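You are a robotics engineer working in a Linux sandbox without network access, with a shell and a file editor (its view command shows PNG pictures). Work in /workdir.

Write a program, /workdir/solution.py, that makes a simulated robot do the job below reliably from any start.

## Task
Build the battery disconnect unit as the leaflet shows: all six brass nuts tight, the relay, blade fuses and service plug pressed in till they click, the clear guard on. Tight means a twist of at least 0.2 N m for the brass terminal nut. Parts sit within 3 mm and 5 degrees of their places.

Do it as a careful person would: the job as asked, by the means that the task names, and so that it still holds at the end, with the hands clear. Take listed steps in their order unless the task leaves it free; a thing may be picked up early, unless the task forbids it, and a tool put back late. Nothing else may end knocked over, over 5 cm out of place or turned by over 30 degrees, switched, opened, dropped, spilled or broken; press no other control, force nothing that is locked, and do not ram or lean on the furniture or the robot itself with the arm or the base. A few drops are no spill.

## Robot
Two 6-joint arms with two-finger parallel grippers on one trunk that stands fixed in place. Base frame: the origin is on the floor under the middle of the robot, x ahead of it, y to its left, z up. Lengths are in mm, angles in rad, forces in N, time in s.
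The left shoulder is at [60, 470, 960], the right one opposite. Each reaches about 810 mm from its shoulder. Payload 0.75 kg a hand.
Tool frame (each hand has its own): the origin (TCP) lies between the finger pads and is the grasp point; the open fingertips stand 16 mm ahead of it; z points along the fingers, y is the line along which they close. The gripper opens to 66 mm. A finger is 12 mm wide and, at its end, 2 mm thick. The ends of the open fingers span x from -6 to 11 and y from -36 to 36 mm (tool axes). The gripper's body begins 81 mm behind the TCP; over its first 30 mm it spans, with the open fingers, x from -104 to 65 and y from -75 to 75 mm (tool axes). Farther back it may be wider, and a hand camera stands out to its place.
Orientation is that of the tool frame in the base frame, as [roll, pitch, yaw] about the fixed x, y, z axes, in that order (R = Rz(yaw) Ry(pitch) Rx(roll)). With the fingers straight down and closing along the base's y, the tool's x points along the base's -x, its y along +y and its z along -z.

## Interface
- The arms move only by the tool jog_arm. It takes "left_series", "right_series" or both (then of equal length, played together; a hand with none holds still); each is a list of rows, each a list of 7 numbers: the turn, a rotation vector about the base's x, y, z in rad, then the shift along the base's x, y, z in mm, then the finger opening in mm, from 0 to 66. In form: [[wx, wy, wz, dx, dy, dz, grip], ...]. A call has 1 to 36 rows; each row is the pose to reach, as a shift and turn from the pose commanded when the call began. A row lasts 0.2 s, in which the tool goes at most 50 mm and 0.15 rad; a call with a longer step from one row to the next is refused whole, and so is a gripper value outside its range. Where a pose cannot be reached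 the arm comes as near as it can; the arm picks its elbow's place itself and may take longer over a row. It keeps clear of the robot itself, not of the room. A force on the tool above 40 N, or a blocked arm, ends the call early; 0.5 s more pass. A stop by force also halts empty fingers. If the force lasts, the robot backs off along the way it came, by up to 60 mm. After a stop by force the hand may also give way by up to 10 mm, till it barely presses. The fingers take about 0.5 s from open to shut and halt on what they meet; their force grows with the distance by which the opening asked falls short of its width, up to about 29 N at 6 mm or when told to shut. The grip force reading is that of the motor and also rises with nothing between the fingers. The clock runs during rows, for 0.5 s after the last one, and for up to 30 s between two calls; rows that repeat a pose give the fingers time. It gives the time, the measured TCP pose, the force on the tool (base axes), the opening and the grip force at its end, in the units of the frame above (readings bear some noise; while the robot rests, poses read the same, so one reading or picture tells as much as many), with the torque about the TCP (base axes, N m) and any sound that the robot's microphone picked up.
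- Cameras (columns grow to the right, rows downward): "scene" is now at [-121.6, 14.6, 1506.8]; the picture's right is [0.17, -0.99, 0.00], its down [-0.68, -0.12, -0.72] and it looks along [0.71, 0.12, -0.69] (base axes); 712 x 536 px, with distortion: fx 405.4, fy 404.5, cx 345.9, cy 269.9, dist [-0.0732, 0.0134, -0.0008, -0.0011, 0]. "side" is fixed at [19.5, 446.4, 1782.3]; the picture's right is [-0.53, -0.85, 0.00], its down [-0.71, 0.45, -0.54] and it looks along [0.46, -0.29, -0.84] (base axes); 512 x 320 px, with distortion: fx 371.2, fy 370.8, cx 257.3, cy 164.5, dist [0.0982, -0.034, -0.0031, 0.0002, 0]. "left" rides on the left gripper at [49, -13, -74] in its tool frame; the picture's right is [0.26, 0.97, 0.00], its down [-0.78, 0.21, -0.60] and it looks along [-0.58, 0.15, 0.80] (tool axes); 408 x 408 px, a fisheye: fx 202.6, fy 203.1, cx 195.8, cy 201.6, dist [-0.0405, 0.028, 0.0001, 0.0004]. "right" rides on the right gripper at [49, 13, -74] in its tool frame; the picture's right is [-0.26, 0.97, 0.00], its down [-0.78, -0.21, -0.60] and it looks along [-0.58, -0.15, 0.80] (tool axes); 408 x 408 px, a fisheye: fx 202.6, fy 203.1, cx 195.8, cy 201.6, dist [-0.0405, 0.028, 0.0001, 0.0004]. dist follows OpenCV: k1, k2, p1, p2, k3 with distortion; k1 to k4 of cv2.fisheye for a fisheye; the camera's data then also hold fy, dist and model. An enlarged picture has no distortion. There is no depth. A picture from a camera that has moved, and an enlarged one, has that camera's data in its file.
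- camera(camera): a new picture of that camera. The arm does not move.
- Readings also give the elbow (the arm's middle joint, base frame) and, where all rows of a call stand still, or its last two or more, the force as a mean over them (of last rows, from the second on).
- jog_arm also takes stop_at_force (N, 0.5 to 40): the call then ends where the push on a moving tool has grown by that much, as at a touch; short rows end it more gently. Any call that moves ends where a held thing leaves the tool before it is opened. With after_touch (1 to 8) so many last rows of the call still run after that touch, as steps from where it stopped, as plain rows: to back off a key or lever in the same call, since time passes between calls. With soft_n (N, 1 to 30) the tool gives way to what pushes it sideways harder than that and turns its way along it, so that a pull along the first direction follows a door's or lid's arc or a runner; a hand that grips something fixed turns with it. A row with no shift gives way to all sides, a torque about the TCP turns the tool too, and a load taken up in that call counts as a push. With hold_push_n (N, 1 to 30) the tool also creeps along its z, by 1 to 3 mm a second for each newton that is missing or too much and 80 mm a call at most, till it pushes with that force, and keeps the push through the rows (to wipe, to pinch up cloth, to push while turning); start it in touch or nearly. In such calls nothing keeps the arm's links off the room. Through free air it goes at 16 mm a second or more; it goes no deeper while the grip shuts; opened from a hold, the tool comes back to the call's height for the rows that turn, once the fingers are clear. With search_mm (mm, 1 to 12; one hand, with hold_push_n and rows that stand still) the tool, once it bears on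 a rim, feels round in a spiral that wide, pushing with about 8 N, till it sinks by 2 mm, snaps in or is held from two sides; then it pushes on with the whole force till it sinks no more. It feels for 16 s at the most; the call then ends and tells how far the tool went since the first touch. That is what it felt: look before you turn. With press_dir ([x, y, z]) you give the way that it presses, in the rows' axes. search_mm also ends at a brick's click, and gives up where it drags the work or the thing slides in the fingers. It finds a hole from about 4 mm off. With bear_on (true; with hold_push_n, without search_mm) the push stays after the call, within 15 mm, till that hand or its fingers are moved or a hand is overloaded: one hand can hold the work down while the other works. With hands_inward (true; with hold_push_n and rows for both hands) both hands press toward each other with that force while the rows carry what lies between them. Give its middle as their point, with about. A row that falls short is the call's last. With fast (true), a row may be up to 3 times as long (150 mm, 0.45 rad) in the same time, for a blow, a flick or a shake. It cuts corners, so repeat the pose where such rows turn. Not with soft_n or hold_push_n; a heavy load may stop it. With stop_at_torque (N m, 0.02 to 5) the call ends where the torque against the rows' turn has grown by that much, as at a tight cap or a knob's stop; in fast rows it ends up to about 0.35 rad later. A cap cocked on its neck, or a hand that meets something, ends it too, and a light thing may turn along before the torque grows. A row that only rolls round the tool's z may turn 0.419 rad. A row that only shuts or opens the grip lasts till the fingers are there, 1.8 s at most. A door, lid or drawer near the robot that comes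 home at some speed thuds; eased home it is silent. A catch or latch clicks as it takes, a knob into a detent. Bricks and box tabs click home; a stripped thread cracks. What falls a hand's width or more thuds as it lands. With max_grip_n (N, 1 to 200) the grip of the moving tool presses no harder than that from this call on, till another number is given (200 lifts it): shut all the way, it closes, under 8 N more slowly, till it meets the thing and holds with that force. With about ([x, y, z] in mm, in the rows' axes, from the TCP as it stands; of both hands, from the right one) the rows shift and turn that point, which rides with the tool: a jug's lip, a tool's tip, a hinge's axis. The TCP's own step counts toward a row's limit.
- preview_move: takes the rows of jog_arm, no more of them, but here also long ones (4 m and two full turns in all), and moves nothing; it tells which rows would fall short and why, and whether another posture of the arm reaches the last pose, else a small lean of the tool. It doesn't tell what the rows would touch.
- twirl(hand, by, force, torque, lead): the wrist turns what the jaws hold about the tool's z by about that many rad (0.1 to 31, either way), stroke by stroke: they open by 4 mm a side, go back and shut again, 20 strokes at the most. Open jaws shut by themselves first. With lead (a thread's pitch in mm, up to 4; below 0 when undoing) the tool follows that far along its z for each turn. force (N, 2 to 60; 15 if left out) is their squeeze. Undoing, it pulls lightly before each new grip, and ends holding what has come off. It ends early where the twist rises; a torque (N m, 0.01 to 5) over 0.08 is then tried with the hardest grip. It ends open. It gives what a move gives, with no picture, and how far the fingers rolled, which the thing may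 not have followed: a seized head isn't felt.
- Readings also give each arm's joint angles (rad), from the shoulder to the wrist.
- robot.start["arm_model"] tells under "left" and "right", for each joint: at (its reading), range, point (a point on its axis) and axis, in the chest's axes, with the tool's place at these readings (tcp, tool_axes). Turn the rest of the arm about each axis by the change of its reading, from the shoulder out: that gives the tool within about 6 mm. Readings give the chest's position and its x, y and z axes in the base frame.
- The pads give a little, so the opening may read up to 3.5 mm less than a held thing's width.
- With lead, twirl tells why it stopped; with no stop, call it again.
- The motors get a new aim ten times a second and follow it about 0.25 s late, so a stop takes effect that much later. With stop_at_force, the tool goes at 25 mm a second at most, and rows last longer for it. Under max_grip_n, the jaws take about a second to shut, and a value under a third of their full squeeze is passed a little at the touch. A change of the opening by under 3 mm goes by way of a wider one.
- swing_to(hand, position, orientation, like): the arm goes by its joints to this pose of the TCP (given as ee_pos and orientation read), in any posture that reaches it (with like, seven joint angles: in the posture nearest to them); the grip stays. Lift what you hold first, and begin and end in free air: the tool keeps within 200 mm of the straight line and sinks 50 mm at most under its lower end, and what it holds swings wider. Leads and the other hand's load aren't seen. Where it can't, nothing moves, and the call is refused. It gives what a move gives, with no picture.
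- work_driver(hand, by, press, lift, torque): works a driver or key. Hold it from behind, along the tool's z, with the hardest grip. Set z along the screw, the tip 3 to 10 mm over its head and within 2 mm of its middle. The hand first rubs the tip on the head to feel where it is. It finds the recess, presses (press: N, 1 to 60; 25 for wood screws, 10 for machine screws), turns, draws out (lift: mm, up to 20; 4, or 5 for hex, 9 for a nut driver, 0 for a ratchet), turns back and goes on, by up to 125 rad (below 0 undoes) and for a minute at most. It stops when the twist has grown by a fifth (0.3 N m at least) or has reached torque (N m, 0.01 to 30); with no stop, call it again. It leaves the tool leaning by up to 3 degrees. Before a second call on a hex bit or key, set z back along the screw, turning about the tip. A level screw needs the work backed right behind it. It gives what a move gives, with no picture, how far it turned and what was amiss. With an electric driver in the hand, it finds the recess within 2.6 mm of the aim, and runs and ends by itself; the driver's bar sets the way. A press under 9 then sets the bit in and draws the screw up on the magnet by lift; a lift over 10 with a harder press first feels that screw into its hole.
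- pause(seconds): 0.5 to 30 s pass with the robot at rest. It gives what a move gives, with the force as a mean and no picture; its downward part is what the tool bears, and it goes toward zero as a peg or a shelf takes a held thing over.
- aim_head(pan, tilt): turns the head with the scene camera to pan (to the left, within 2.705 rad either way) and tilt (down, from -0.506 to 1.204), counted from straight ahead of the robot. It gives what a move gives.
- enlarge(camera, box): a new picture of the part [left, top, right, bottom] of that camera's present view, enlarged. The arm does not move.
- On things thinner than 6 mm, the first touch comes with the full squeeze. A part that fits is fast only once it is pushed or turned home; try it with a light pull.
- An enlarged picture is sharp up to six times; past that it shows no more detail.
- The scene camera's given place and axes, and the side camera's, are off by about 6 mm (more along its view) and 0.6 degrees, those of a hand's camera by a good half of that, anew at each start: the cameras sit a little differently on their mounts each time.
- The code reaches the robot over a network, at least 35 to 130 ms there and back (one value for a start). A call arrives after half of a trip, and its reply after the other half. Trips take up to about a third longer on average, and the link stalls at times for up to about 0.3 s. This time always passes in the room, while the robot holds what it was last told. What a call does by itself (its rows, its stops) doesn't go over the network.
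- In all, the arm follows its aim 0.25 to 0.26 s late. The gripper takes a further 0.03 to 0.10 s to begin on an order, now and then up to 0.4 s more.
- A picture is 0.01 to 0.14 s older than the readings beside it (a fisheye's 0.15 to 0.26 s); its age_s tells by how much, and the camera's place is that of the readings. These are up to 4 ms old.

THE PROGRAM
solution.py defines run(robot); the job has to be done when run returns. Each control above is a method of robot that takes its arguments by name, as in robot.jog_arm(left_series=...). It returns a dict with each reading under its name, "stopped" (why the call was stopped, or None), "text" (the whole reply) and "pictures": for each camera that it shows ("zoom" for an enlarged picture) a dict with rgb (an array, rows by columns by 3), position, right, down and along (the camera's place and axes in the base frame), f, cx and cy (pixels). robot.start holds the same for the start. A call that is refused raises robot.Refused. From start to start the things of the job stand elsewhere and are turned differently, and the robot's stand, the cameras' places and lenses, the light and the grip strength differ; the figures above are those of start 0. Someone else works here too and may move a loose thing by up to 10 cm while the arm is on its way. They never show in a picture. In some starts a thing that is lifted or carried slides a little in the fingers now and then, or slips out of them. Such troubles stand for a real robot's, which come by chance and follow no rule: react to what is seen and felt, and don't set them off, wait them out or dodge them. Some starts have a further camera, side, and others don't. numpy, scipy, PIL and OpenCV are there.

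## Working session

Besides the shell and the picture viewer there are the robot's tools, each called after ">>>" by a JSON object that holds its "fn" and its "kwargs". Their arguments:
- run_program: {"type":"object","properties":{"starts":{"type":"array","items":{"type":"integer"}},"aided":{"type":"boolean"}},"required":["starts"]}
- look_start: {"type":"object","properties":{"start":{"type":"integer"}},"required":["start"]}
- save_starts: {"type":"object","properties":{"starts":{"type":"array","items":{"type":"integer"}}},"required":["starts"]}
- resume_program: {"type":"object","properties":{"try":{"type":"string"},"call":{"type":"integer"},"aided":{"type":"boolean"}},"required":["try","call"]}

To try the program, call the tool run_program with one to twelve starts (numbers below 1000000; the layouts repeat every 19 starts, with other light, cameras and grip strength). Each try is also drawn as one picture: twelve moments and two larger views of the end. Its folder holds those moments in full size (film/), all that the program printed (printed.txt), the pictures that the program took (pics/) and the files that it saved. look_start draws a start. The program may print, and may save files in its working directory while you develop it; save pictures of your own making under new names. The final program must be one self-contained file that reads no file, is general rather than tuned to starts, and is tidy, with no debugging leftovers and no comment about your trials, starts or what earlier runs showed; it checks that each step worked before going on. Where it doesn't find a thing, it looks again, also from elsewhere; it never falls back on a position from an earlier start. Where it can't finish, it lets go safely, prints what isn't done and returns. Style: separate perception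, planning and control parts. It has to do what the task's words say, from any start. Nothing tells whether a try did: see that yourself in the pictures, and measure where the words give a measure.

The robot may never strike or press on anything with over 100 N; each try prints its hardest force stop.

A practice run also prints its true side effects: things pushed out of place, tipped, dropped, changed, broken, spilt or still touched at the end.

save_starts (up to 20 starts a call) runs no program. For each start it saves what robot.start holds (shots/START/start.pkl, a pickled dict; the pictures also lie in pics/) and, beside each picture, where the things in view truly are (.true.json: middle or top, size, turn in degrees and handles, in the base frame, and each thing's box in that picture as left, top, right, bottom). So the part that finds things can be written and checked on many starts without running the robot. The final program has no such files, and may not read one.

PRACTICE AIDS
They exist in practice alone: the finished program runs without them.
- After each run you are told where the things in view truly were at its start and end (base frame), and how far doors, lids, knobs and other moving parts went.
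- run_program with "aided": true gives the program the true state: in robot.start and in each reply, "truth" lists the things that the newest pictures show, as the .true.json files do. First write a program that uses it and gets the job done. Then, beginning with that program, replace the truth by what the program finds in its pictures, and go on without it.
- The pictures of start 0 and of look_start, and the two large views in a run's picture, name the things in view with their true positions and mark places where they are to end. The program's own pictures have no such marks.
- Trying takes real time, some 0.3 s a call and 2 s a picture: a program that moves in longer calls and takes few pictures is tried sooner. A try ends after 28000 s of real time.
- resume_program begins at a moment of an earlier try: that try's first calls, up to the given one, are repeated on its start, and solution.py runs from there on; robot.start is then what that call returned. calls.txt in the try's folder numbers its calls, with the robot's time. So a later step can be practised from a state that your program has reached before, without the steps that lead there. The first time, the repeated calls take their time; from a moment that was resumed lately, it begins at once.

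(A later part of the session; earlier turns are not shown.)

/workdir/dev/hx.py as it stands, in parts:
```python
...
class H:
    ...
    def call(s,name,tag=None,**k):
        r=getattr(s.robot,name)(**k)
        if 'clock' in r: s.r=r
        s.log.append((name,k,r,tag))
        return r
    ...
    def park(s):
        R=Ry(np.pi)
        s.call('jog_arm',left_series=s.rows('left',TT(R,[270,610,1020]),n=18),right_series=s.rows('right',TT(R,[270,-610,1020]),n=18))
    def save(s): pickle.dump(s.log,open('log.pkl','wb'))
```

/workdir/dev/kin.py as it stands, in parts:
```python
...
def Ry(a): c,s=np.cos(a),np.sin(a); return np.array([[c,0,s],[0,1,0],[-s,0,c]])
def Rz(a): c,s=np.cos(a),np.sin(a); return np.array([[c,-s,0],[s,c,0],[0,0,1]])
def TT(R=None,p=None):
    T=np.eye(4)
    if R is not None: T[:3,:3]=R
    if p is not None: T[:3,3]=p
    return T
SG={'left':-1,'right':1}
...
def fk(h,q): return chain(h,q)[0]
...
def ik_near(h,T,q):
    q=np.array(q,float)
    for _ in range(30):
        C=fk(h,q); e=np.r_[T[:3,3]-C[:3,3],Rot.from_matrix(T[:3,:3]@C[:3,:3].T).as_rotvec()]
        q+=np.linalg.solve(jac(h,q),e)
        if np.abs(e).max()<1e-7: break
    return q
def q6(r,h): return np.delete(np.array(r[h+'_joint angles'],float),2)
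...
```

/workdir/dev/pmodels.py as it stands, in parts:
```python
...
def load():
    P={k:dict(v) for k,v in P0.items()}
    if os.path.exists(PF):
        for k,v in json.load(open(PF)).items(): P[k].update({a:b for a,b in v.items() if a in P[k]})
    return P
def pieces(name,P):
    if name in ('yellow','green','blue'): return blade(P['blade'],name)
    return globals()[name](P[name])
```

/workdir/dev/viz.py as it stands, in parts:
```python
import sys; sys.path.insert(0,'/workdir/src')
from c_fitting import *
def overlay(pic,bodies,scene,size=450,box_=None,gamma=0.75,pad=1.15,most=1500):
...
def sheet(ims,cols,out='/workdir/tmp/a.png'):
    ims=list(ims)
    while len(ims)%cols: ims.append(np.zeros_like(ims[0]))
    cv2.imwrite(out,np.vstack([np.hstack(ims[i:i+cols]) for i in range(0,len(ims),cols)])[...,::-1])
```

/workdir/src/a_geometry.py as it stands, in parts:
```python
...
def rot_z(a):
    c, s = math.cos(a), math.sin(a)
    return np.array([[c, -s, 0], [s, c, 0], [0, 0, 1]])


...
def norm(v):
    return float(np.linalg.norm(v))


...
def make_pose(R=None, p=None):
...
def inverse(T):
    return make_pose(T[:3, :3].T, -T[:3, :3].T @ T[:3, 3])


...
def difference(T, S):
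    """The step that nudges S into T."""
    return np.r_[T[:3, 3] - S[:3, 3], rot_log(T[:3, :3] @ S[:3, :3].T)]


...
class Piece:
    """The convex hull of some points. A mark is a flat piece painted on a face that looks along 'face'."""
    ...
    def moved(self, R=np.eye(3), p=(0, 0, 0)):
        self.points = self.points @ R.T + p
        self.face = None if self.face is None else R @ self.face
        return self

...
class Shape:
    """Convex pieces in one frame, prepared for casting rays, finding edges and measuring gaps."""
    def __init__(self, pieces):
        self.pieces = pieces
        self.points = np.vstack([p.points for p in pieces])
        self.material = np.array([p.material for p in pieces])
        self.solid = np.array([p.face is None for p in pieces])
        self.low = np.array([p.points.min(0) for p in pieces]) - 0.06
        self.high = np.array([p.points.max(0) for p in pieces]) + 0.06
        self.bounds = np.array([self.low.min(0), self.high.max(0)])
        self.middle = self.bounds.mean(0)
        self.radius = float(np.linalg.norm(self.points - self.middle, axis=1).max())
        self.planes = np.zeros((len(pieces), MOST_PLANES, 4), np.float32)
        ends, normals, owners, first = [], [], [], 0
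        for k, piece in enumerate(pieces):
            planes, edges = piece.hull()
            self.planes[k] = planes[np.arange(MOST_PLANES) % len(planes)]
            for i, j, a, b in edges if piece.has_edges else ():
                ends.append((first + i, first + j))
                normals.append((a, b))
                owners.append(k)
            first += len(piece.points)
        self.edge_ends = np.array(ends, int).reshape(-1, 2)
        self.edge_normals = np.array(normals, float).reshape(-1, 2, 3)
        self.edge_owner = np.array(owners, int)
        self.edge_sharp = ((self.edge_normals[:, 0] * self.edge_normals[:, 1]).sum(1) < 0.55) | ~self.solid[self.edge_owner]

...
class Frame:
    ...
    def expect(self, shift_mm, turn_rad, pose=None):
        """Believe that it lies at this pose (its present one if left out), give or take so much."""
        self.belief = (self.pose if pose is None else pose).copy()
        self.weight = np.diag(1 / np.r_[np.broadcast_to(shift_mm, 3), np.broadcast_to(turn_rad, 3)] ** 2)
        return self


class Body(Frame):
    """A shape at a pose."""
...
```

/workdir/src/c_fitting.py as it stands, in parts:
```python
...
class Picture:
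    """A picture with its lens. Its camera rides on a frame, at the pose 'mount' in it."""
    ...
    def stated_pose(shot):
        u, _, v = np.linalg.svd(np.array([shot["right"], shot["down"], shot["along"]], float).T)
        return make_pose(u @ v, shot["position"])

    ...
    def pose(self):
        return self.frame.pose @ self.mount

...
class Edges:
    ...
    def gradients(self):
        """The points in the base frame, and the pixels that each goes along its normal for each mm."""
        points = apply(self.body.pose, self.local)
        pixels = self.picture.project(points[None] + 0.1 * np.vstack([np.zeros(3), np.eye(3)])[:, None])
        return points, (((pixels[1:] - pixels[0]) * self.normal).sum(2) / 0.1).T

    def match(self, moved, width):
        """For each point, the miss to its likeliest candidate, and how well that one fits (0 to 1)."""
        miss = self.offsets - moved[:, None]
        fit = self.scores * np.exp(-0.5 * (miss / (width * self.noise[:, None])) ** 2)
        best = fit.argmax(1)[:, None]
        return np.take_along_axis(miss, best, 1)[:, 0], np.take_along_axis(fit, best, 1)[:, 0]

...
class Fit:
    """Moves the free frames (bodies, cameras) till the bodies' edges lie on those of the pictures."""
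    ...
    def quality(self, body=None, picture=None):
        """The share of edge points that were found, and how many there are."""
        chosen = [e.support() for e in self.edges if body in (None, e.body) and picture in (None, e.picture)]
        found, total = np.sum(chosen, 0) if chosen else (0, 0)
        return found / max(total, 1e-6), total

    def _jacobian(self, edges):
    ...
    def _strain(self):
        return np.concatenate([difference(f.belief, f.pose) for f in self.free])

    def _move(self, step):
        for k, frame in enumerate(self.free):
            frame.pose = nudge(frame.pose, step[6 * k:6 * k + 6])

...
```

View /workdir/tmp/a.png

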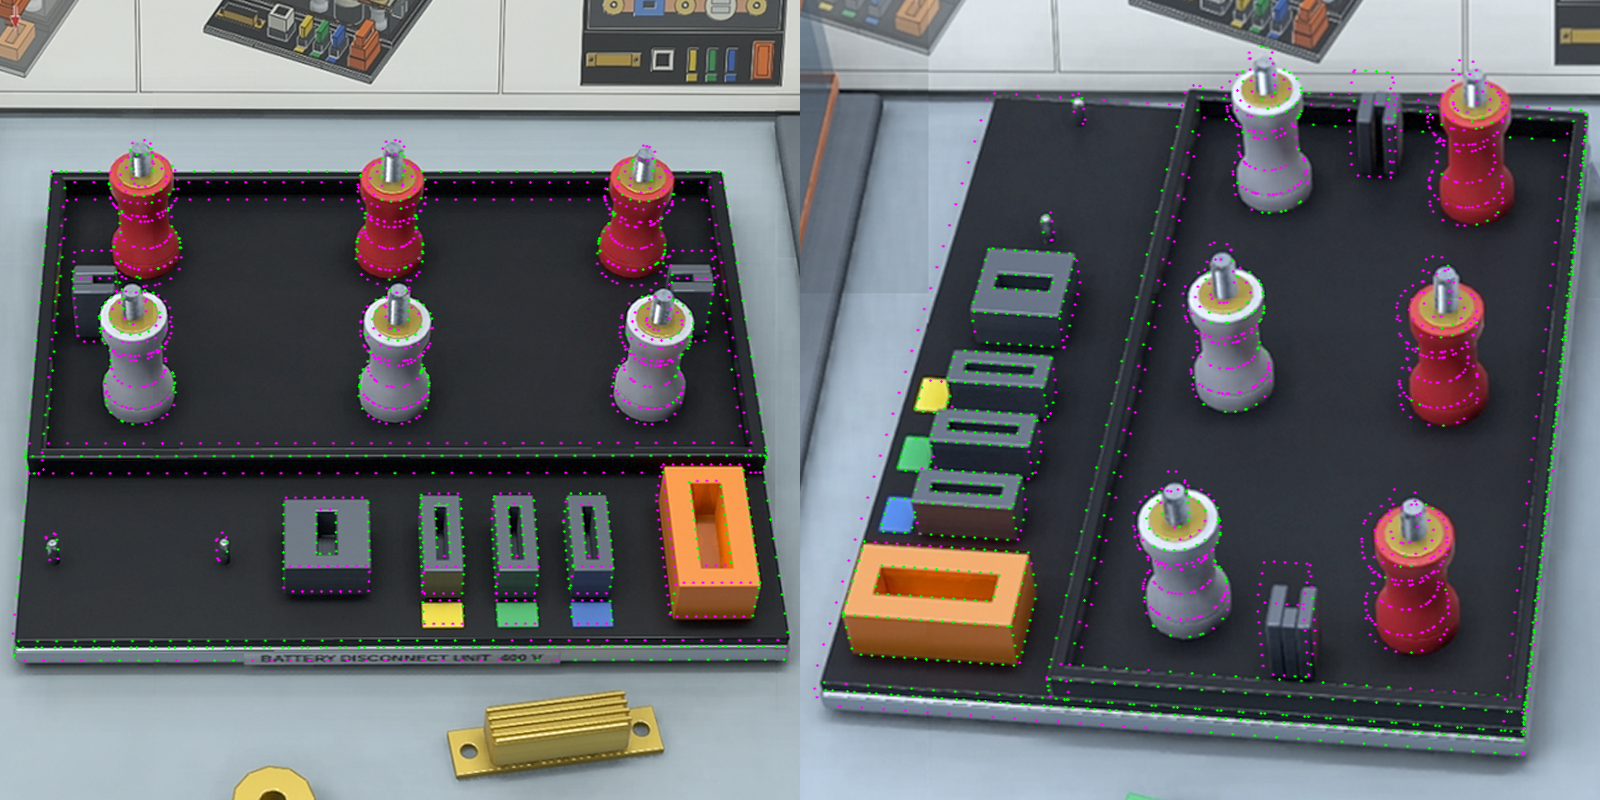

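```bash
cd /workdir; python3 - <<'EOF'
import re
s=open('src/a_geometry.py').read()
s=s.replace("""        self.edge_ends = np.array(ends, int).reshape(-1, 2)
        self.edge_normals = np.array(normals, float).reshape(-1, 2, 3)
        self.edge_owner = np.array(owners, int)
""","""        ends, owners = np.array(ends, int).reshape(-1, 2), np.array(owners, int)
        # Where two pieces of one material share an edge there is a seam, and nothing to see.
        keys = np.c_[np.round(self.points[ends].sum(1), 2), self.material[owners]]
        _, key, repeats = np.unique(keys, axis=0, return_inverse=True, return_counts=True)
        single = repeats[key.ravel()] == 1
        self.edge_ends, self.edge_owner = ends[single], owners[single]
        self.edge_normals = np.array(normals, float).reshape(-1, 2, 3)[single]
""")
open('src/a_geometry.py','w').write(s)
EOF
cat >> dev/kin.py <<'EOF'
LIM=np.array([[-3.05,3.05],[-1.81,1.2217],[0.035,3.1],[-3.05,3.05],[-1.83,2.199],[-3.054,3.054]])
def ik(h,T,margin=0.04):
    s=SG[h]; W=T[:3,3]-200*T[:3,2]-[60,-470*s,960]
    a=np.arctan2(W[1],W[0]); r=np.hypot(W[0],W[1]); L1=np.hypot(60,300); L2=300; d=np.hypot(r,W[2])
    if d>L1+L2-0.5: return None
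    e=np.pi-np.arccos((L1**2+L2**2-d*d)/(2*L1*L2)); b=np.arccos((L1**2+d*d-L2**2)/(2*L1*d)); o=np.arctan2(60,300)
    q1=np.arctan2(r,W[2])-b-o; q2=e+o
    M=(Rz(a)@Ry(q1+q2)).T@T[:3,:3]
    q=np.array([s*a,q1,q2,s*np.arctan2(M[1,2],M[0,2]),np.arccos(np.clip(M[2,2],-1,1)),s*np.arctan2(M[2,1],-M[2,0])])
    if (q<LIM[:,0]+margin).any() or (q>LIM[:,1]-margin).any(): return None
    return q
def toolR(tilt,az,yaw):
    """tool pointing down with yaw, then tilted so that the fingers point toward azimuth az"""
    return Rot.from_rotvec(tilt*np.array([np.sin(az),-np.cos(az),0])).as_matrix()@Rz(yaw)@Ry(np.pi)
EOF
cat >> dev/hx.py <<'EOF'
def goq(s,h,q1,g=None,rest=2,tag=None):
    C=s.C[h]; q0=ik_near(h,C,q6(s.r,h)); n=1
    while True:
        Ts=[fk(h,q0+(q1-q0)*i/n) for i in range(n+1)]
        if all(np.linalg.norm(a[:3,3]-b[:3,3])<42 and Rot.from_matrix(a[:3,:3]@b[:3,:3].T).magnitude()<0.14 for a,b in zip(Ts,Ts[1:])): break
        n+=1
    Ts=Ts[1:]+[Ts[-1]]*rest; g=s.g[h] if g is None else g; s.g[h]=g
    for k in range(0,len(Ts),18):
        C=s.C[h]
        rows=[[float(v) for v in np.r_[Rot.from_matrix(T[:3,:3]@C[:3,:3].T).as_rotvec(),T[:3,3]-C[:3,3],g]] for T in Ts[k:k+18]]
        s.C[h]=Ts[k:k+18][-1]
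        r=s.call('jog_arm',tag=(tag,h,s.C[h].copy()),**{h+'_series':rows})
        if r['stopped']: print('STOPPED',r['stopped'])
    return r
H.goq=goq
def fish(p,P):
    Q=np.atleast_2d(P)-p['position']; x,y,z=Q@p['right'],Q@p['down'],Q@p['along']; r=np.hypot(x,y); a=np.arctan2(r,z)
    return np.c_[x/r*a*p['f']+p['cx'],y/r*a*p['f']+p['cy']]
def camof(h,T):
    s=SG[h]; R=T[:3,:3]
    return dict(position=T[:3,3]+R@[49,13*s,-74],right=R@[-0.26*s,0.966,0],down=R@[-0.78,-0.21*s,-0.6],along=R@[-0.58,-0.15*s,0.8],f=202.6,cx=196,cy=202)
def things(r):
    t=r['truth']; return t['things'] if isinstance(t,dict) else t
def scene_tiles(h):
    p=h.call('camera',camera='scene')['pictures']['scene']
    P=np.array([[x,y,z] for x in (270,830) for y in (-600,640) for z in (740,800)])-p['position']
    u=P@p['right']/(P@p['along'])*p['f']*0.97+p['cx']; v=P@p['down']/(P@p['along'])*p['f']*0.97+p['cy']
    u0,u1,v0,v1=max(0,u.min()),min(712,u.max()),v.min()-8,v.max()
    nu=int(np.ceil((u1-u0-116)/106))+1; nv=int(np.ceil((v1-v0-87)/78))+1
    for b in np.linspace(v0,v1-87,nv):
        for a in np.linspace(u0,u1-116,nu):
            h.call('enlarge',tag='tile',camera='scene',box=[int(a),int(b),int(a)+116,int(b)+87])
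EOF
cat > solution.py <<'EOF'
import sys; sys.path.insert(0,'/workdir/dev')
from hx import *
def run(robot):
    h=H(robot); rng=np.random.default_rng(1)
    th=things(robot.start); ch=np.array([t for t in th if 'chassis' in t['name']][0]['centre'])
    h.park()
    h.call('aim_head',pan=0.0,tilt=0.85)
    scene_tiles(h)
    body=np.array([[x,y,z] for x in (-110,65) for y in (-80,80) for z in (-81,-130)]+[[0,36,16],[0,-36,16]])
    for hand in ('left','right'):
        s=SG[hand]; home=ik(hand,h.C[hand])
        qs=[]
        while len(qs)<26:
            T=TT(toolR(rng.uniform(0,0.85),rng.uniform(-np.pi,np.pi),rng.uniform(-np.pi,np.pi)),[rng.uniform(300,ch[0]+40),ch[1]+rng.uniform(-250,250),rng.uniform(880,1000)])
            q=ik(hand,T)
            if q is None or abs(q[3])>1.4 or q[4]<0.3: continue
            B=body@T[:3,:3].T+T[:3,3]
            if B[:,2].min()<880 or B[:,0].max()>ch[0]+120 or B[:,0].min()<230: continue
            uv=fish(camof(hand,T),ch)[0]
            if abs(uv[0]-196)>70 or not 70<uv[1]<200: continue
            qs.append(q)
        qs.sort(key=lambda q:q[5])
        for q in qs:
            mid=fk(hand,q); 
            q0=ik_near(hand,h.C[hand],q6(h.r,hand))
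            low=min((body@fk(hand,q0+(q-q0)*t)[:3,:3].T+fk(hand,q0+(q-q0)*t)[:3,3])[:,2].min() for t in np.linspace(0,1,12))
            far=max((body@fk(hand,q0+(q-q0)*t)[:3,:3].T+fk(hand,q0+(q-q0)*t)[:3,3])[:,0].max() for t in np.linspace(0,1,12))
            if low<865 or far>ch[0]+140: print('skip'); continue
            h.goq(hand,q,tag='cal')
            p=h.call('camera',tag=('cal',hand,h.r),camera=hand)['pictures'][hand]
            uv=fish(p,ch)[0]; a=int(np.clip(uv[0]-85,20,218)); b=int(np.clip(uv[1]-85,20,218))
            h.call('enlarge',tag=('cal',hand,h.r),camera=hand,box=[a,b,a+170,b+170])
        h.goq(hand,ik(hand,TT(Ry(np.pi),[350,-300*s,1020])))
        # fingers against the bench, and the gripper seen by the head
        for g in (66,30,0):
            h.goq(hand,ik(hand,TT(Ry(np.pi),[350,-300*s,1020])),g=g,rest=5)
            h.call('camera',tag=('fing',hand,h.r),camera=hand)
            h.call('enlarge',tag=('fing',hand,h.r),camera=hand,box=[110,110,290,290])
        if hand=='left':
            for R in (toolR(0,0,0),toolR(0,0,-np.pi/2),toolR(0,0,np.pi/2),toolR(0.7,0,0),toolR(0.7,0,-np.pi/2)):
                T=TT(R,[380,130,1020]); q=ik(hand,T)
                if q is None: print('no'); continue
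                h.goq(hand,q,g=40,rest=4)
                p=h.call('camera',camera='scene')['pictures']['scene']
                Q=T[:3,3]-70*R[:,2]-p['position']; u=Q@p['right']/(Q@p['along'])*p['f']+p['cx']; v=Q@p['down']/(Q@p['along'])*p['f']+p['cy']
                h.call('enlarge',tag=('grip',hand,h.r),camera='scene',box=[int(u-90),int(max(0,v-68)),int(u+90),int(max(0,v-68)+136)])
        h.goq(hand,home,g=66)
    h.save()
EOF
```

```text
(no output)
```

>>> {"fn": "run_program", "kwargs": {"starts": [11,13], "aided": true}}

```text
start 11: the program ran to its end; ended at 189 s after 210 calls; force stops 0; side effects: none; picture: runs/006_start11/film.png
truly, at the start (base frame, mm): disconnect unit chassis middle [503.0, 125.0, 778.0], turned -90.0 degrees; contactor middle [603.0, -112.0, 773.0], turned -90.0 degrees; contactor middle [669.0, -314.0, 770.0], turned -171.0 degrees; main fuse middle [333.0, -77.0, 761.0], turned 77.0 degrees; current sensor middle [339.0, -328.0, 756.0], turned -4.0 degrees; barrier plate middle [469.0, 430.0, 780.0], turned -90.0 degrees; precharge resistor middle [415.0, -65.0, 757.0], turned 141.0 degrees; clear touch guard middle [568.0, 495.0, 795.0], turned -96.0 degrees; brass terminal nut middle [371.0, 544.0, 756.0], turned 104.0 degrees; brass terminal nut middle [564.0, 274.0, 752.0], turned 7.0 degrees; brass terminal nut middle [421.0, 561.0, 756.0], turned 162.0 degrees; brass terminal nut middle [308.0, 386.0, 752.0], turned 160.0 degrees; brass terminal nut middle [358.0, 106.0, 748.0], turned 81.0 degrees; brass terminal nut middle [302.0, 213.0, 748.0], turned 152.0 degrees; precharge relay middle [308.0, 26.0, 758.0], turned 26.0 degrees; yellow blade fuse middle [461.0, -375.0, 755.0],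 turned -20.0 degrees
truly, at the end (base frame, mm): disconnect unit chassis middle [503.0, 125.0, 778.0], turned -90.0 degrees; contactor middle [603.0, -112.0, 773.0], turned -90.0 degrees; contactor middle [669.0, -314.0, 770.0], turned -171.0 degrees; main fuse middle [333.0, -77.0, 761.0], turned 77.0 degrees; current sensor middle [339.0, -328.0, 756.0], turned -4.0 degrees; barrier plate middle [469.0, 430.0, 780.0], turned -90.0 degrees; precharge resistor middle [415.0, -65.0, 757.0], turned 141.0 degrees; clear touch guard middle [568.0, 495.0, 795.0], turned -96.0 degrees; brass terminal nut middle [371.0, 544.0, 756.0], turned 104.0 degrees; brass terminal nut middle [564.0, 274.0, 752.0], turned 7.0 degrees; brass terminal nut middle [421.0, 561.0, 756.0], turned 162.0 degrees; brass terminal nut middle [308.0, 386.0, 752.0], turned 160.0 degrees; brass terminal nut middle [358.0, 106.0, 748.0], turned 81.0 degrees; brass terminal nut middle [302.0, 213.0, 748.0], turned 152.0 degrees; precharge relay middle [308.0, 26.0, 758.0], turned 26.0 degrees; yellow blade fuse middle [461.0, -375.0, 755.0], turned -20.0 degrees

start 13: the program ran to its end; ended at 181 s after 219 calls; force stops 0; side effects: none; picture: runs/006_start13/film.png
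truly, at the start (base frame, mm): disconnect unit chassis middle [503.0, -25.0, 778.0], turned -90.0 degrees; contactor middle [603.0, -262.0, 773.0], turned -90.0 degrees; contactor middle [539.0, -404.0, 773.0], turned 43.0 degrees; main fuse middle [700.0, -295.0, 753.0], turned -2.0 degrees; current sensor middle [331.0, -408.0, 759.0], turned -90.0 degrees; barrier plate middle [469.0, 280.0, 780.0], turned -90.0 degrees; precharge resistor middle [476.0, -287.0, 757.0], turned 115.0 degrees; clear touch guard middle [576.0, 280.0, 795.0], turned -90.0 degrees; brass terminal nut middle [339.0, 96.0, 748.0], turned -48.0 degrees; brass terminal nut middle [293.0, 212.0, 748.0], turned -55.0 degrees; brass terminal nut middle [350.0, 288.0, 756.0], turned -149.0 degrees; brass terminal nut middle [415.0, 186.0, 756.0], turned 174.0 degrees; brass terminal nut middle [317.0, -26.0, 748.0], turned 122.0 degrees; brass terminal nut middle [416.0, 412.0, 756.0], turned -22.0 degrees; precharge relay middle [435.0, -487.0, 758.0], turned -141.0 degrees; yellow blade fuse middle [367.0, -135.0, 744.0], turned 158.0 degrees
truly, at the end (base frame, mm): disconnect unit chassis middle [503.0, -25.0, 778.0], turned -90.0 degrees; contactor middle [603.0, -262.0, 773.0], turned -90.0 degrees; contactor middle [539.0, -404.0, 773.0], turned 43.0 degrees; main fuse middle [700.0, -295.0, 753.0], turned -2.0 degrees; current sensor middle [331.0, -408.0, 759.0], turned -90.0 degrees; barrier plate middle [469.0, 280.0, 780.0], turned -90.0 degrees; precharge resistor middle [476.0, -287.0, 757.0], turned 115.0 degrees; clear touch guard middle [576.0, 280.0, 795.0], turned -90.0 degrees; brass terminal nut middle [339.0, 96.0, 748.0], turned -48.0 degrees; brass terminal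 nut middle [293.0, 212.0, 748.0], turned -55.0 degrees; brass terminal nut middle [350.0, 288.0, 756.0], turned -149.0 degrees; brass terminal nut middle [415.0, 186.0, 756.0], turned 174.0 degrees; brass terminal nut middle [317.0, -26.0, 748.0], turned 122.0 degrees; brass terminal nut middle [416.0, 412.0, 756.0], turned -22.0 degrees; precharge relay middle [435.0, -487.0, 758.0], turned -141.0 degrees; yellow blade fuse middle [367.0, -135.0, 744.0], turned 158.0 degrees
```

```bash
cd /workdir; ls -la --time-style=full-iso runs/006*/log.pkl; cat runs/006_start11/printed.txt; cat > tmp/t2.py <<'EOF'
import sys,time,pickle; sys.path[:0]=['/workdir/dev','/workdir/tmp']
from viz import *
log=pickle.load(open('runs/006_start11/log.pkl','rb'))
ims=[]
for n,k,r,t in log:
    if isinstance(t,tuple) and t[0]=='grip':
        im=r['pictures']['zoom']['rgb']; im=(255*(im/255.)**0.6).astype(np.uint8); ims.append(cv2.resize(im,(532,400)))
for n,k,r,t in log:
    if isinstance(t,tuple) and t[0]=='fing' and n=='enlarge':
        im=r['pictures']['zoom']['rgb']; im=(255*(im/255.)**0.6).astype(np.uint8); ims.append(cv2.resize(im,(532,400)))
sheet(ims[:9],3)
EOF
python3 tmp/t2.py
```

```text
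-rw-r--r-- 1 agent agent 85500394 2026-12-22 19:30:49.804275439 +0000 runs/006_start11/log.pkl
-rw-r--r-- 1 agent agent 94737498 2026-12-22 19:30:47.504275330 +0000 runs/006_start13/log.pkl
```

View /workdir/tmp/a.png

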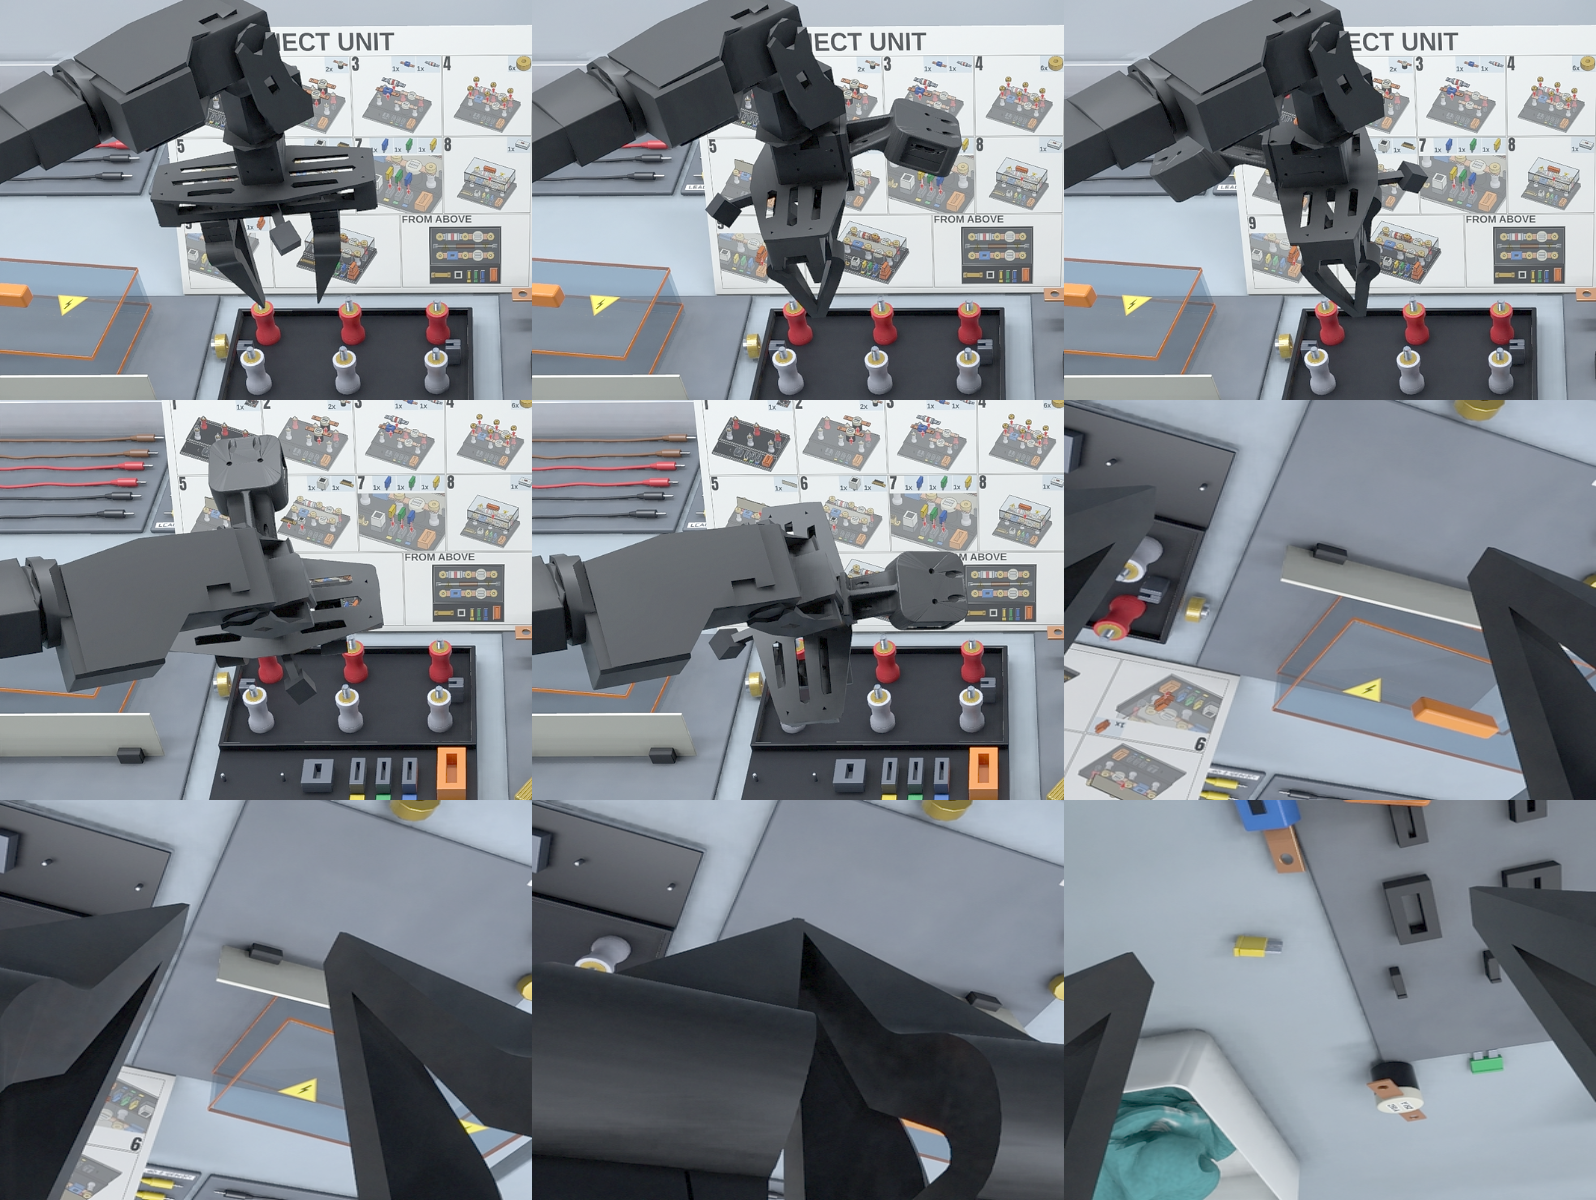

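```bash
cd /workdir; cat > dev/bundle.py <<'EOF'
"""dimension fitting: groups of (pairs, free frames, scene)"""
import sys; sys.path[:0]=['/workdir/dev','/workdir/src']
from viz import *; import pmodels as pm, json
def verts(name,P): return np.vstack([p.points for p in pm.pieces(name,P)])
def refine(name,P,fits,bodies,keys=None,steps=(2,),widths=(6,3,2),sig=3.0,pname=None):
    """fits: list of Fit, each with own free frames. bodies: those whose shape is 'name'."""
    pname=pname or name
    keys=keys or list(P[pname])
    for st in steps:
        V=verts(name,P); D=[]
        for k in keys:
            Q={a:dict(b) for a,b in P.items()}; Q[pname][k]+=0.01; D.append((verts(name,Q)-V)/0.01)
        D=np.array(D); n=len(keys); data=[]
        for f in fits:
            f.run((st,)); rows=[]
            for e in f.edges:
                J=f._jacobian(e); Jp=np.zeros((e.count,n))
                if e.body in bodies:
                    ends=e.body.shape.edge_ends[e.edge]; s=e.share[None,:,None]
                    dl=D[:,ends[:,0]]*(1-s)+D[:,ends[:,1]]*s
                    Jp=np.einsum('knj,nj->nk',dl,e.gradients()[1]@e.body.pose[:3,:3])
                rows.append((e,J,Jp,e.moved()))
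            data.append([f,rows,np.zeros(len(f.prior)),f._strain()])
        dp=np.zeros(n)
        for w in np.repeat(widths,3):
            Hs=np.eye(n)/sig**2; bs=-dp/sig**2; keep=[]
            for f,rows,x,strain in data:
                m=len(x); H=np.zeros((m+n,m+n)); b=np.zeros(m+n); H[:m,:m]=f.prior; b[:m]=f.prior@(strain-x)
                for e,J,Jp,mv in rows:
                    A=np.c_[J,Jp]; miss,fit=e.match(mv+A@np.r_[x,dp],w); ww=f.SHARE*e.worth*fit/(e.noise*max(1,w/3))**2
                    H+=(A*ww[:,None]).T@A; b+=A.T@(ww*miss)
                Hi=np.linalg.inv(H[:m,:m]); Hs+=H[m:,m:]-H[m:,:m]@Hi@H[:m,m:]; bs+=b[m:]-H[m:,:m]@Hi@b[:m]; keep.append((Hi,H[:m,m:],b[:m]))
            d=np.linalg.solve(Hs,bs); dp+=d
            for it,(Hi,B,b) in zip(data,keep): it[2]+=Hi@(b-B@d)
        for f,rows,x,strain in data: f._move(x)
        for k,d in zip(keys,dp): P[pname][k]=round(float(P[pname][k]+d),2)
        sh=Shape(pm.pieces(name,P))
        for b in bodies: b.shape=sh
    return dict(zip(keys,np.sqrt(np.diag(np.linalg.inv(Hs))))),dp
def save(P,name):
    import os
    A=json.load(open(pm.PF)) if os.path.exists(pm.PF) else {}
    A[name]=P[name]; json.dump(A,open(pm.PF,'w'))
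def finger_mask(width,grow=3):
    S=[]
    for s in (-1,1):
        w=width/2
        pts=[(x,s*(w+y),z) for x,y,z in [(-8,-grow,19),(8,-grow,19),(-8,5,19),(8,5,19),(-28,-grow,-35),(30,-grow,-35),(-28,32,-35),(30,32,-35),(-28,-grow,-85),(30,-grow,-85),(-28,32,-85),(30,32,-85)]]
        S.append(Piece(pts,'finger',edges=False))
    S.append(box((-30,30),(-80,80),(-110,-76),'finger',edges=False))
    return Shape(S)
EOF
cat > tmp/t3.py <<'EOF'
import sys,time,pickle; sys.path[:0]=['/workdir/dev','/workdir/tmp']
from bundle import *; import kin; from hx import things
np.set_printoptions(precision=2,suppress=True,linewidth=200)
P=pm.load(); P['chassis'].update(gz=42,stud=18) if P['chassis']['gz']==48 else None
sh=Shape(pm.pieces('chassis',P)); fm=finger_mask(66)
fits=[];bodies=[];meta=[]
for s in (11,13):
    log=pickle.load(open(f'runs/006_start{s}/log.pkl','rb'))
    c=[t for t in things(log[0][2]) if 'chassis' in t['name']][0]
    b=Body(sh,make_pose(rot_z(c['yaw']*DEG),c['centre'][:2]+[740])); bodies.append(b)
    for i,(n,k,r,t) in enumerate(log):
        if n=='camera' and isinstance(t,tuple) and t[0]=='cal':
            h=t[1]; tool=kin.pose(t[2],h); hand=Body(fm,tool).expect(7,0.05)
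            sa=r['pictures'][h]; sb=log[i+1][2]['pictures']['zoom']
            mount=inverse(tool)@Picture.stated_pose(sa)
            pa=Picture(sa,hand,mount); pb=Picture(sb,hand,inverse(tool)@Picture.stated_pose(sb))
            Fit([(pa,b)],[hand],[b,hand],most=500).run((2,1),search=True)
            f=Fit([(pa,b),(pb,b)],[hand],[b,hand],most=800).run((2,1))
            fits.append(f); meta.append((s,h,t[2],log[i-1][3][2],pa,pb,hand,b))
            print(s,h,'%.2f %.2f'%(f.quality(picture=pa)[0],f.quality(picture=pb)[0]),difference(hand.pose,tool)*[1,1,1,57.3,57.3,57.3]) if len(fits)%5==0 else 0
    del log
for it in range(4):
    q=np.array([f.quality()[0] for f in fits]); good=[f for f,x in zip(fits,q) if x>0.6*np.median(q)]
    sg,dp=refine('chassis',P,good,bodies,widths=(12,6,3) if it<2 else (6,3,2),steps=(2,) if it<2 else (1,))
    print(it,len(good),np.median(q),np.abs(dp).max())
print(P['chassis']); save(P,'chassis')
sheet([overlay(m[5],[m[7]],[m[7],m[6]],520,box_='all') for m in meta[3::18]],3)
EOF
time python3 tmp/t3.py
```

```text
11 left 0.42 0.40 [ 0.95  2.13  4.71 -1.7   3.09  5.28]
11 left 0.40 0.35 [ 2.73  1.68  2.86 -1.94  3.15  5.92]
11 left 0.37 0.27 [ 6.72  6.9  -1.42 -2.69  3.9   6.6 ]
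11 left 0.43 0.31 [ 3.55  4.05  0.32 -1.69  2.94  6.49]
11 left 0.38 0.32 [ 1.36  4.84  3.75 -2.71  4.31  4.86]
11 right 0.37 0.32 [-3.79 -2.19 -4.01 -0.66  1.02 -0.18]
11 right 0.38 0.33 [-0.47  0.39 -3.95 -0.54  0.74 -0.34]
11 right 0.41 0.32 [-0.63  3.69 -0.33 -1.27  0.95 -0.52]
11 right 0.37 0.39 [ 3.8   0.12 -3.97  0.96  0.65 -0.13]
11 right 0.49 0.41 [ 3.29 -2.62 -0.71 -0.18  0.79 -0.09]
13 left 0.35 0.29 [-0.37  4.12 -1.16 -2.85  0.67  0.5 ]
13 left 0.42 0.36 [-1.09  2.11  2.15 -2.19  0.67  0.34]
13 left 0.43 0.40 [-0.05  0.98  4.75 -2.    1.52  0.43]
13 left 0.44 0.38 [-0.44 -1.15  2.79 -1.04  2.65  0.55]
13 left 0.37 0.30 [ 2.45  4.59  4.27 -2.3  -0.44  1.94]
13 right 0.32 0.26 [-3.74 -1.58 -7.07 -0.73 -0.64 -0.38]
13 right 0.33 0.25 [-4.18  0.22  2.15  0.27 -1.44  0.05]
13 right 0.42 0.38 [-3.87  0.44 -0.7   0.07 -2.4  -0.31]
13 right 0.41 0.39 [-0.26 -1.61 -2.47 -1.57  0.64  0.38]
13 right 0.33 0.28 [-1.47 -2.31 -2.74 -0.31 -0.53 -0.4 ]
0 104 0.37510557196871386 11.531256540629055Traceback (most recent call last):
  File "/workdir/tmp/t3.py", line 24, in <module>
    sg,dp=refine('chassis',P,good,bodies,widths=(12,6,3) if it<2 else (6,3,2),steps=(2,) if it<2 else (1,))
          ~~~~~~^^^^^^^^^^^^^^^^^^^^^^^^^^^^^^^^^^^^^^^^^^^^^^^^^^^^^^^^^^^^^^^^^^^^^^^^^^^^^^^^^^^^^^^^^^^
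  File "/workdir/dev/bundle.py", line 37, in refine
    sh=Shape(pm.pieces(name,P))
  File "/workdir/src/a_geometry.py", line 207, in __init__
    planes, edges = piece.hull()
                    ~~~~~~~~~~^^
  File "/workdir/src/a_geometry.py", line 141, in hull
    hull = ConvexHull(self.points)
  File "scipy/spatial/_qhull.pyx", line 2492, in scipy.spatial._qhull.ConvexHull.__init__
  File "scipy/spatial/_qhull.pyx", line 356, in scipy.spatial._qhull._Qhull.__init__
scipy.spatial._qhull.QhullError: QH6154 Qhull precision error: Initial simplex is flat (facet 1 is coplanar with the interior point)

While executing:  | qhull i Qt
Options selected for Qhull 2020.2.r 2020/08/31:
  run-id 1210770742  incidence  Qtriangulate  _pre-merge  _zero-centrum
  _max-width 2.7e+02  Error-roundoff 1.5e-13  _one-merge 1e-12
  _near-inside 5.2e-12  Visible-distance 3e-13  U-max-coplanar 3e-13
  Width-outside 5.9e-13  _wide-facet 1.8e-12  _maxoutside 1.2e-12

precision problems (corrected unless 'Q0' or an error)
      2 degenerate hyperplanes recomputed with gaussian elimination
      2 nearly singular or axis-parallel hyperplanes
      2 zero divisors during back substitute
      3 zero divisors during gaussian elimination

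The input to qhull appears to be less than 3 dimensional, or a
computation has overflowed.

Qhull could not construct a clearly convex simplex from points:
- p2(v4): -1.4e+02   -35   1.3
- p1(v3): -1.4e+02   -35   5.5
- p4(v2): 1.4e+02   -35   1.3
- p0(v1): -1.4e+02   -35   1.3

The center point is coplanar with a facet, or a vertex is coplanar
with a neighboring facet.  The maximum round off error for
computing distances is 1.5e-13.  The center point, facets and distances
to the center point are as follows:

center point    -67.5   -34.89    2.355

facet p1 p4 p0 distance=    0
facet p2 p4 p0 distance=    0
facet p2 p1 p0 distance=  -68
facet p2 p1 p4 distance=    0

These points either have a maximum or minimum x-coordinate, or
they maximize the determinant for k coordinates.  Trial points
are first selected from points that maximize a coordinate.

The min and max coordinates for each dimension are:
  0:      -135       135  difference=  270
  1:    -34.89  -2.225e-308  difference= 34.89
  2:      1.29      5.55  difference= 4.26

If the input should be full dimensional, you have several options that
may determine an initial simplex:
  - use 'QJ'  to joggle the input and make it full dimensional
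  - use 'QbB' to scale the points to the unit cube
  - use 'QR0' to randomly rotate the input for different maximum points
  - use 'Qs'  to search all points for the initial simplex
  - use 'En'  to specify a maximum roundoff error less than 1.5e-13.
  - trace execution with 'T3' to see the determinant for each point.

If the input is lower dimensional:
  - use 'QJ' to joggle the input and make it full dimensional
  - use 'Qbk:0Bk:0' to delete coordinate k from the input.  You should
    pick the coordinate with the least range.  The hull will have the
    correct topology.
  - determine the flat containing the points, rotate the points
    into a coordinate plane, and delete the other coordinates.
  - add one or more points to make the input full dimensional.


real	0m17.437s
user	0m27.241s
sys	0m0.771s
```

View /workdir/tmp/a.png

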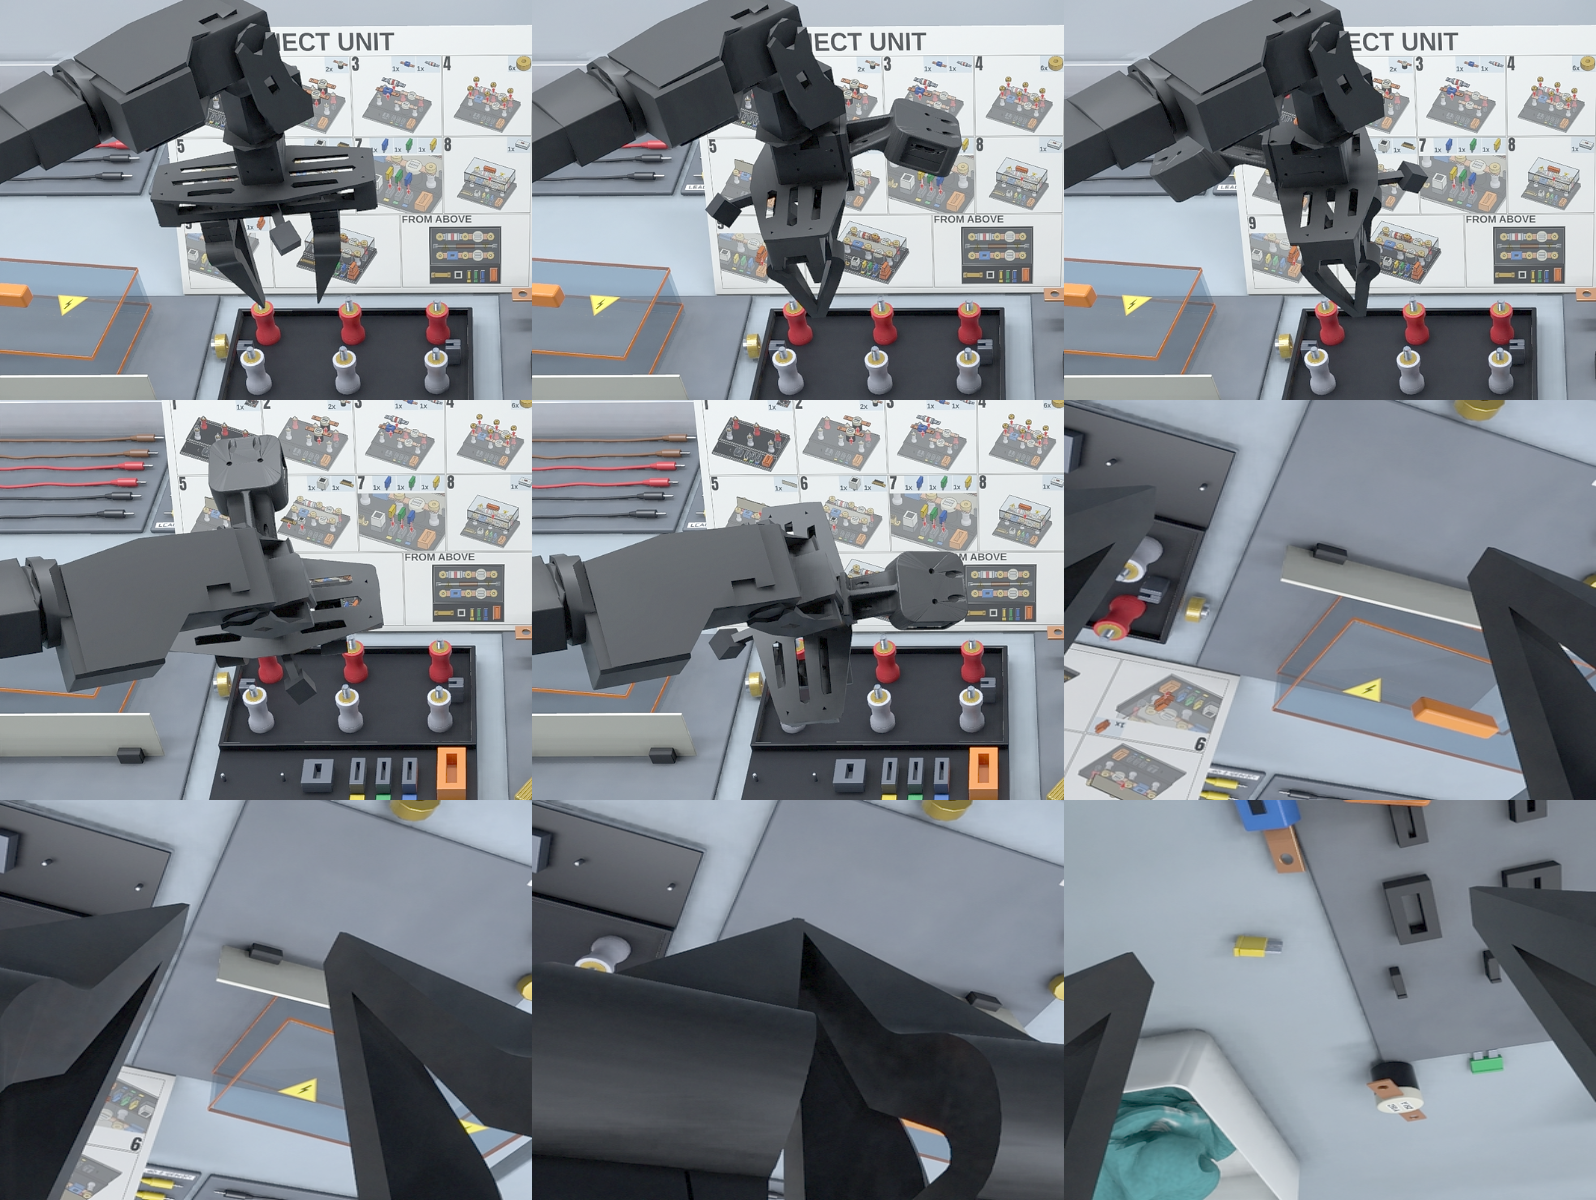

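```bash
cd /workdir; cat >> ~/.bashrc <<'EOF'
export OPENBLAS_NUM_THREADS=1 OMP_NUM_THREADS=1
EOF
export OPENBLAS_NUM_THREADS=1
sed -i "s/sg,dp=refine('chassis',P,good,bodies,widths=(12,6,3) if it<2 else (6,3,2),steps=(2,) if it<2 else (1,))/sg,dp=refine('chassis',P,good,bodies,keys=[k for k in P['chassis'] if k not in ('floor','rimw','alu')],widths=(6,4,3) if it<3 else (5,3,2),steps=(2,) if it<3 else (1,))/; s/for it in range(4)/for it in range(7)/; s/if len(fits)%5==0 else 0/if 0 else 0/" tmp/t3.py; time python3 tmp/t3.py 2>&1 | tail -12 | cut -c1-1200
```

```text
0 104 0.37510557196871386 4.566966692668517
1 104 0.4146101665280575 5.784572176426453
2 104 0.5261752038032014 1.3698287745544422
3 104 0.5313528062254259 6.009509484020397
4 104 0.46998710501053076 1.0822804542515887
5 104 0.5080110144750692 0.459963761753451
6 104 0.5147195339841063 0.18314849652968732
{'floor': 12, 'alu': 8, 'rimz': 20.43, 'rimy': -37.42, 'rimw': 6, 'px': 95.87, 'y0': -0.03, 'y1': 72.76, 'ptop': 55.56, 'bar': 3.2, 'stud': 16.05, 'studd': 6.82, 'pd': 25.24, 'pw': 20.0, 'z1': 20.99, 'z2': 26.92, 'z3': 38.16, 'z4': 58.35, 'wd': 18.08, 'gx0': 105.36, 'gx1': 120.78, 'gy': 36.26, 'gw': 13.51, 'gz': 37.53, 'rx': -26.2, 'ry': -75.82, 'rs': 29.74, 'rz': 27.57, 'rsw': 7.3, 'rsl': 19.29, 'fx': 40.36, 'fp': 26.22, 'fw': 13.77, 'fl': 32.77, 'fz': 27.62, 'fsw': 4.12, 'fsl': 23.4, 'ox': 108.92, 'ow': 28.09, 'ol': 52.4, 'oz': 31.67, 'osw': 11.08, 'osl': 37.33, 'pin0': -123.23, 'pin1': -62.62, 'pind': 2.59, 'pinz': 22.55, 'cy': -100.03, 'cw': 14.29, 'cl': 10.15}
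real	0m38.292s
user	0m37.418s
sys	0m0.826s
```

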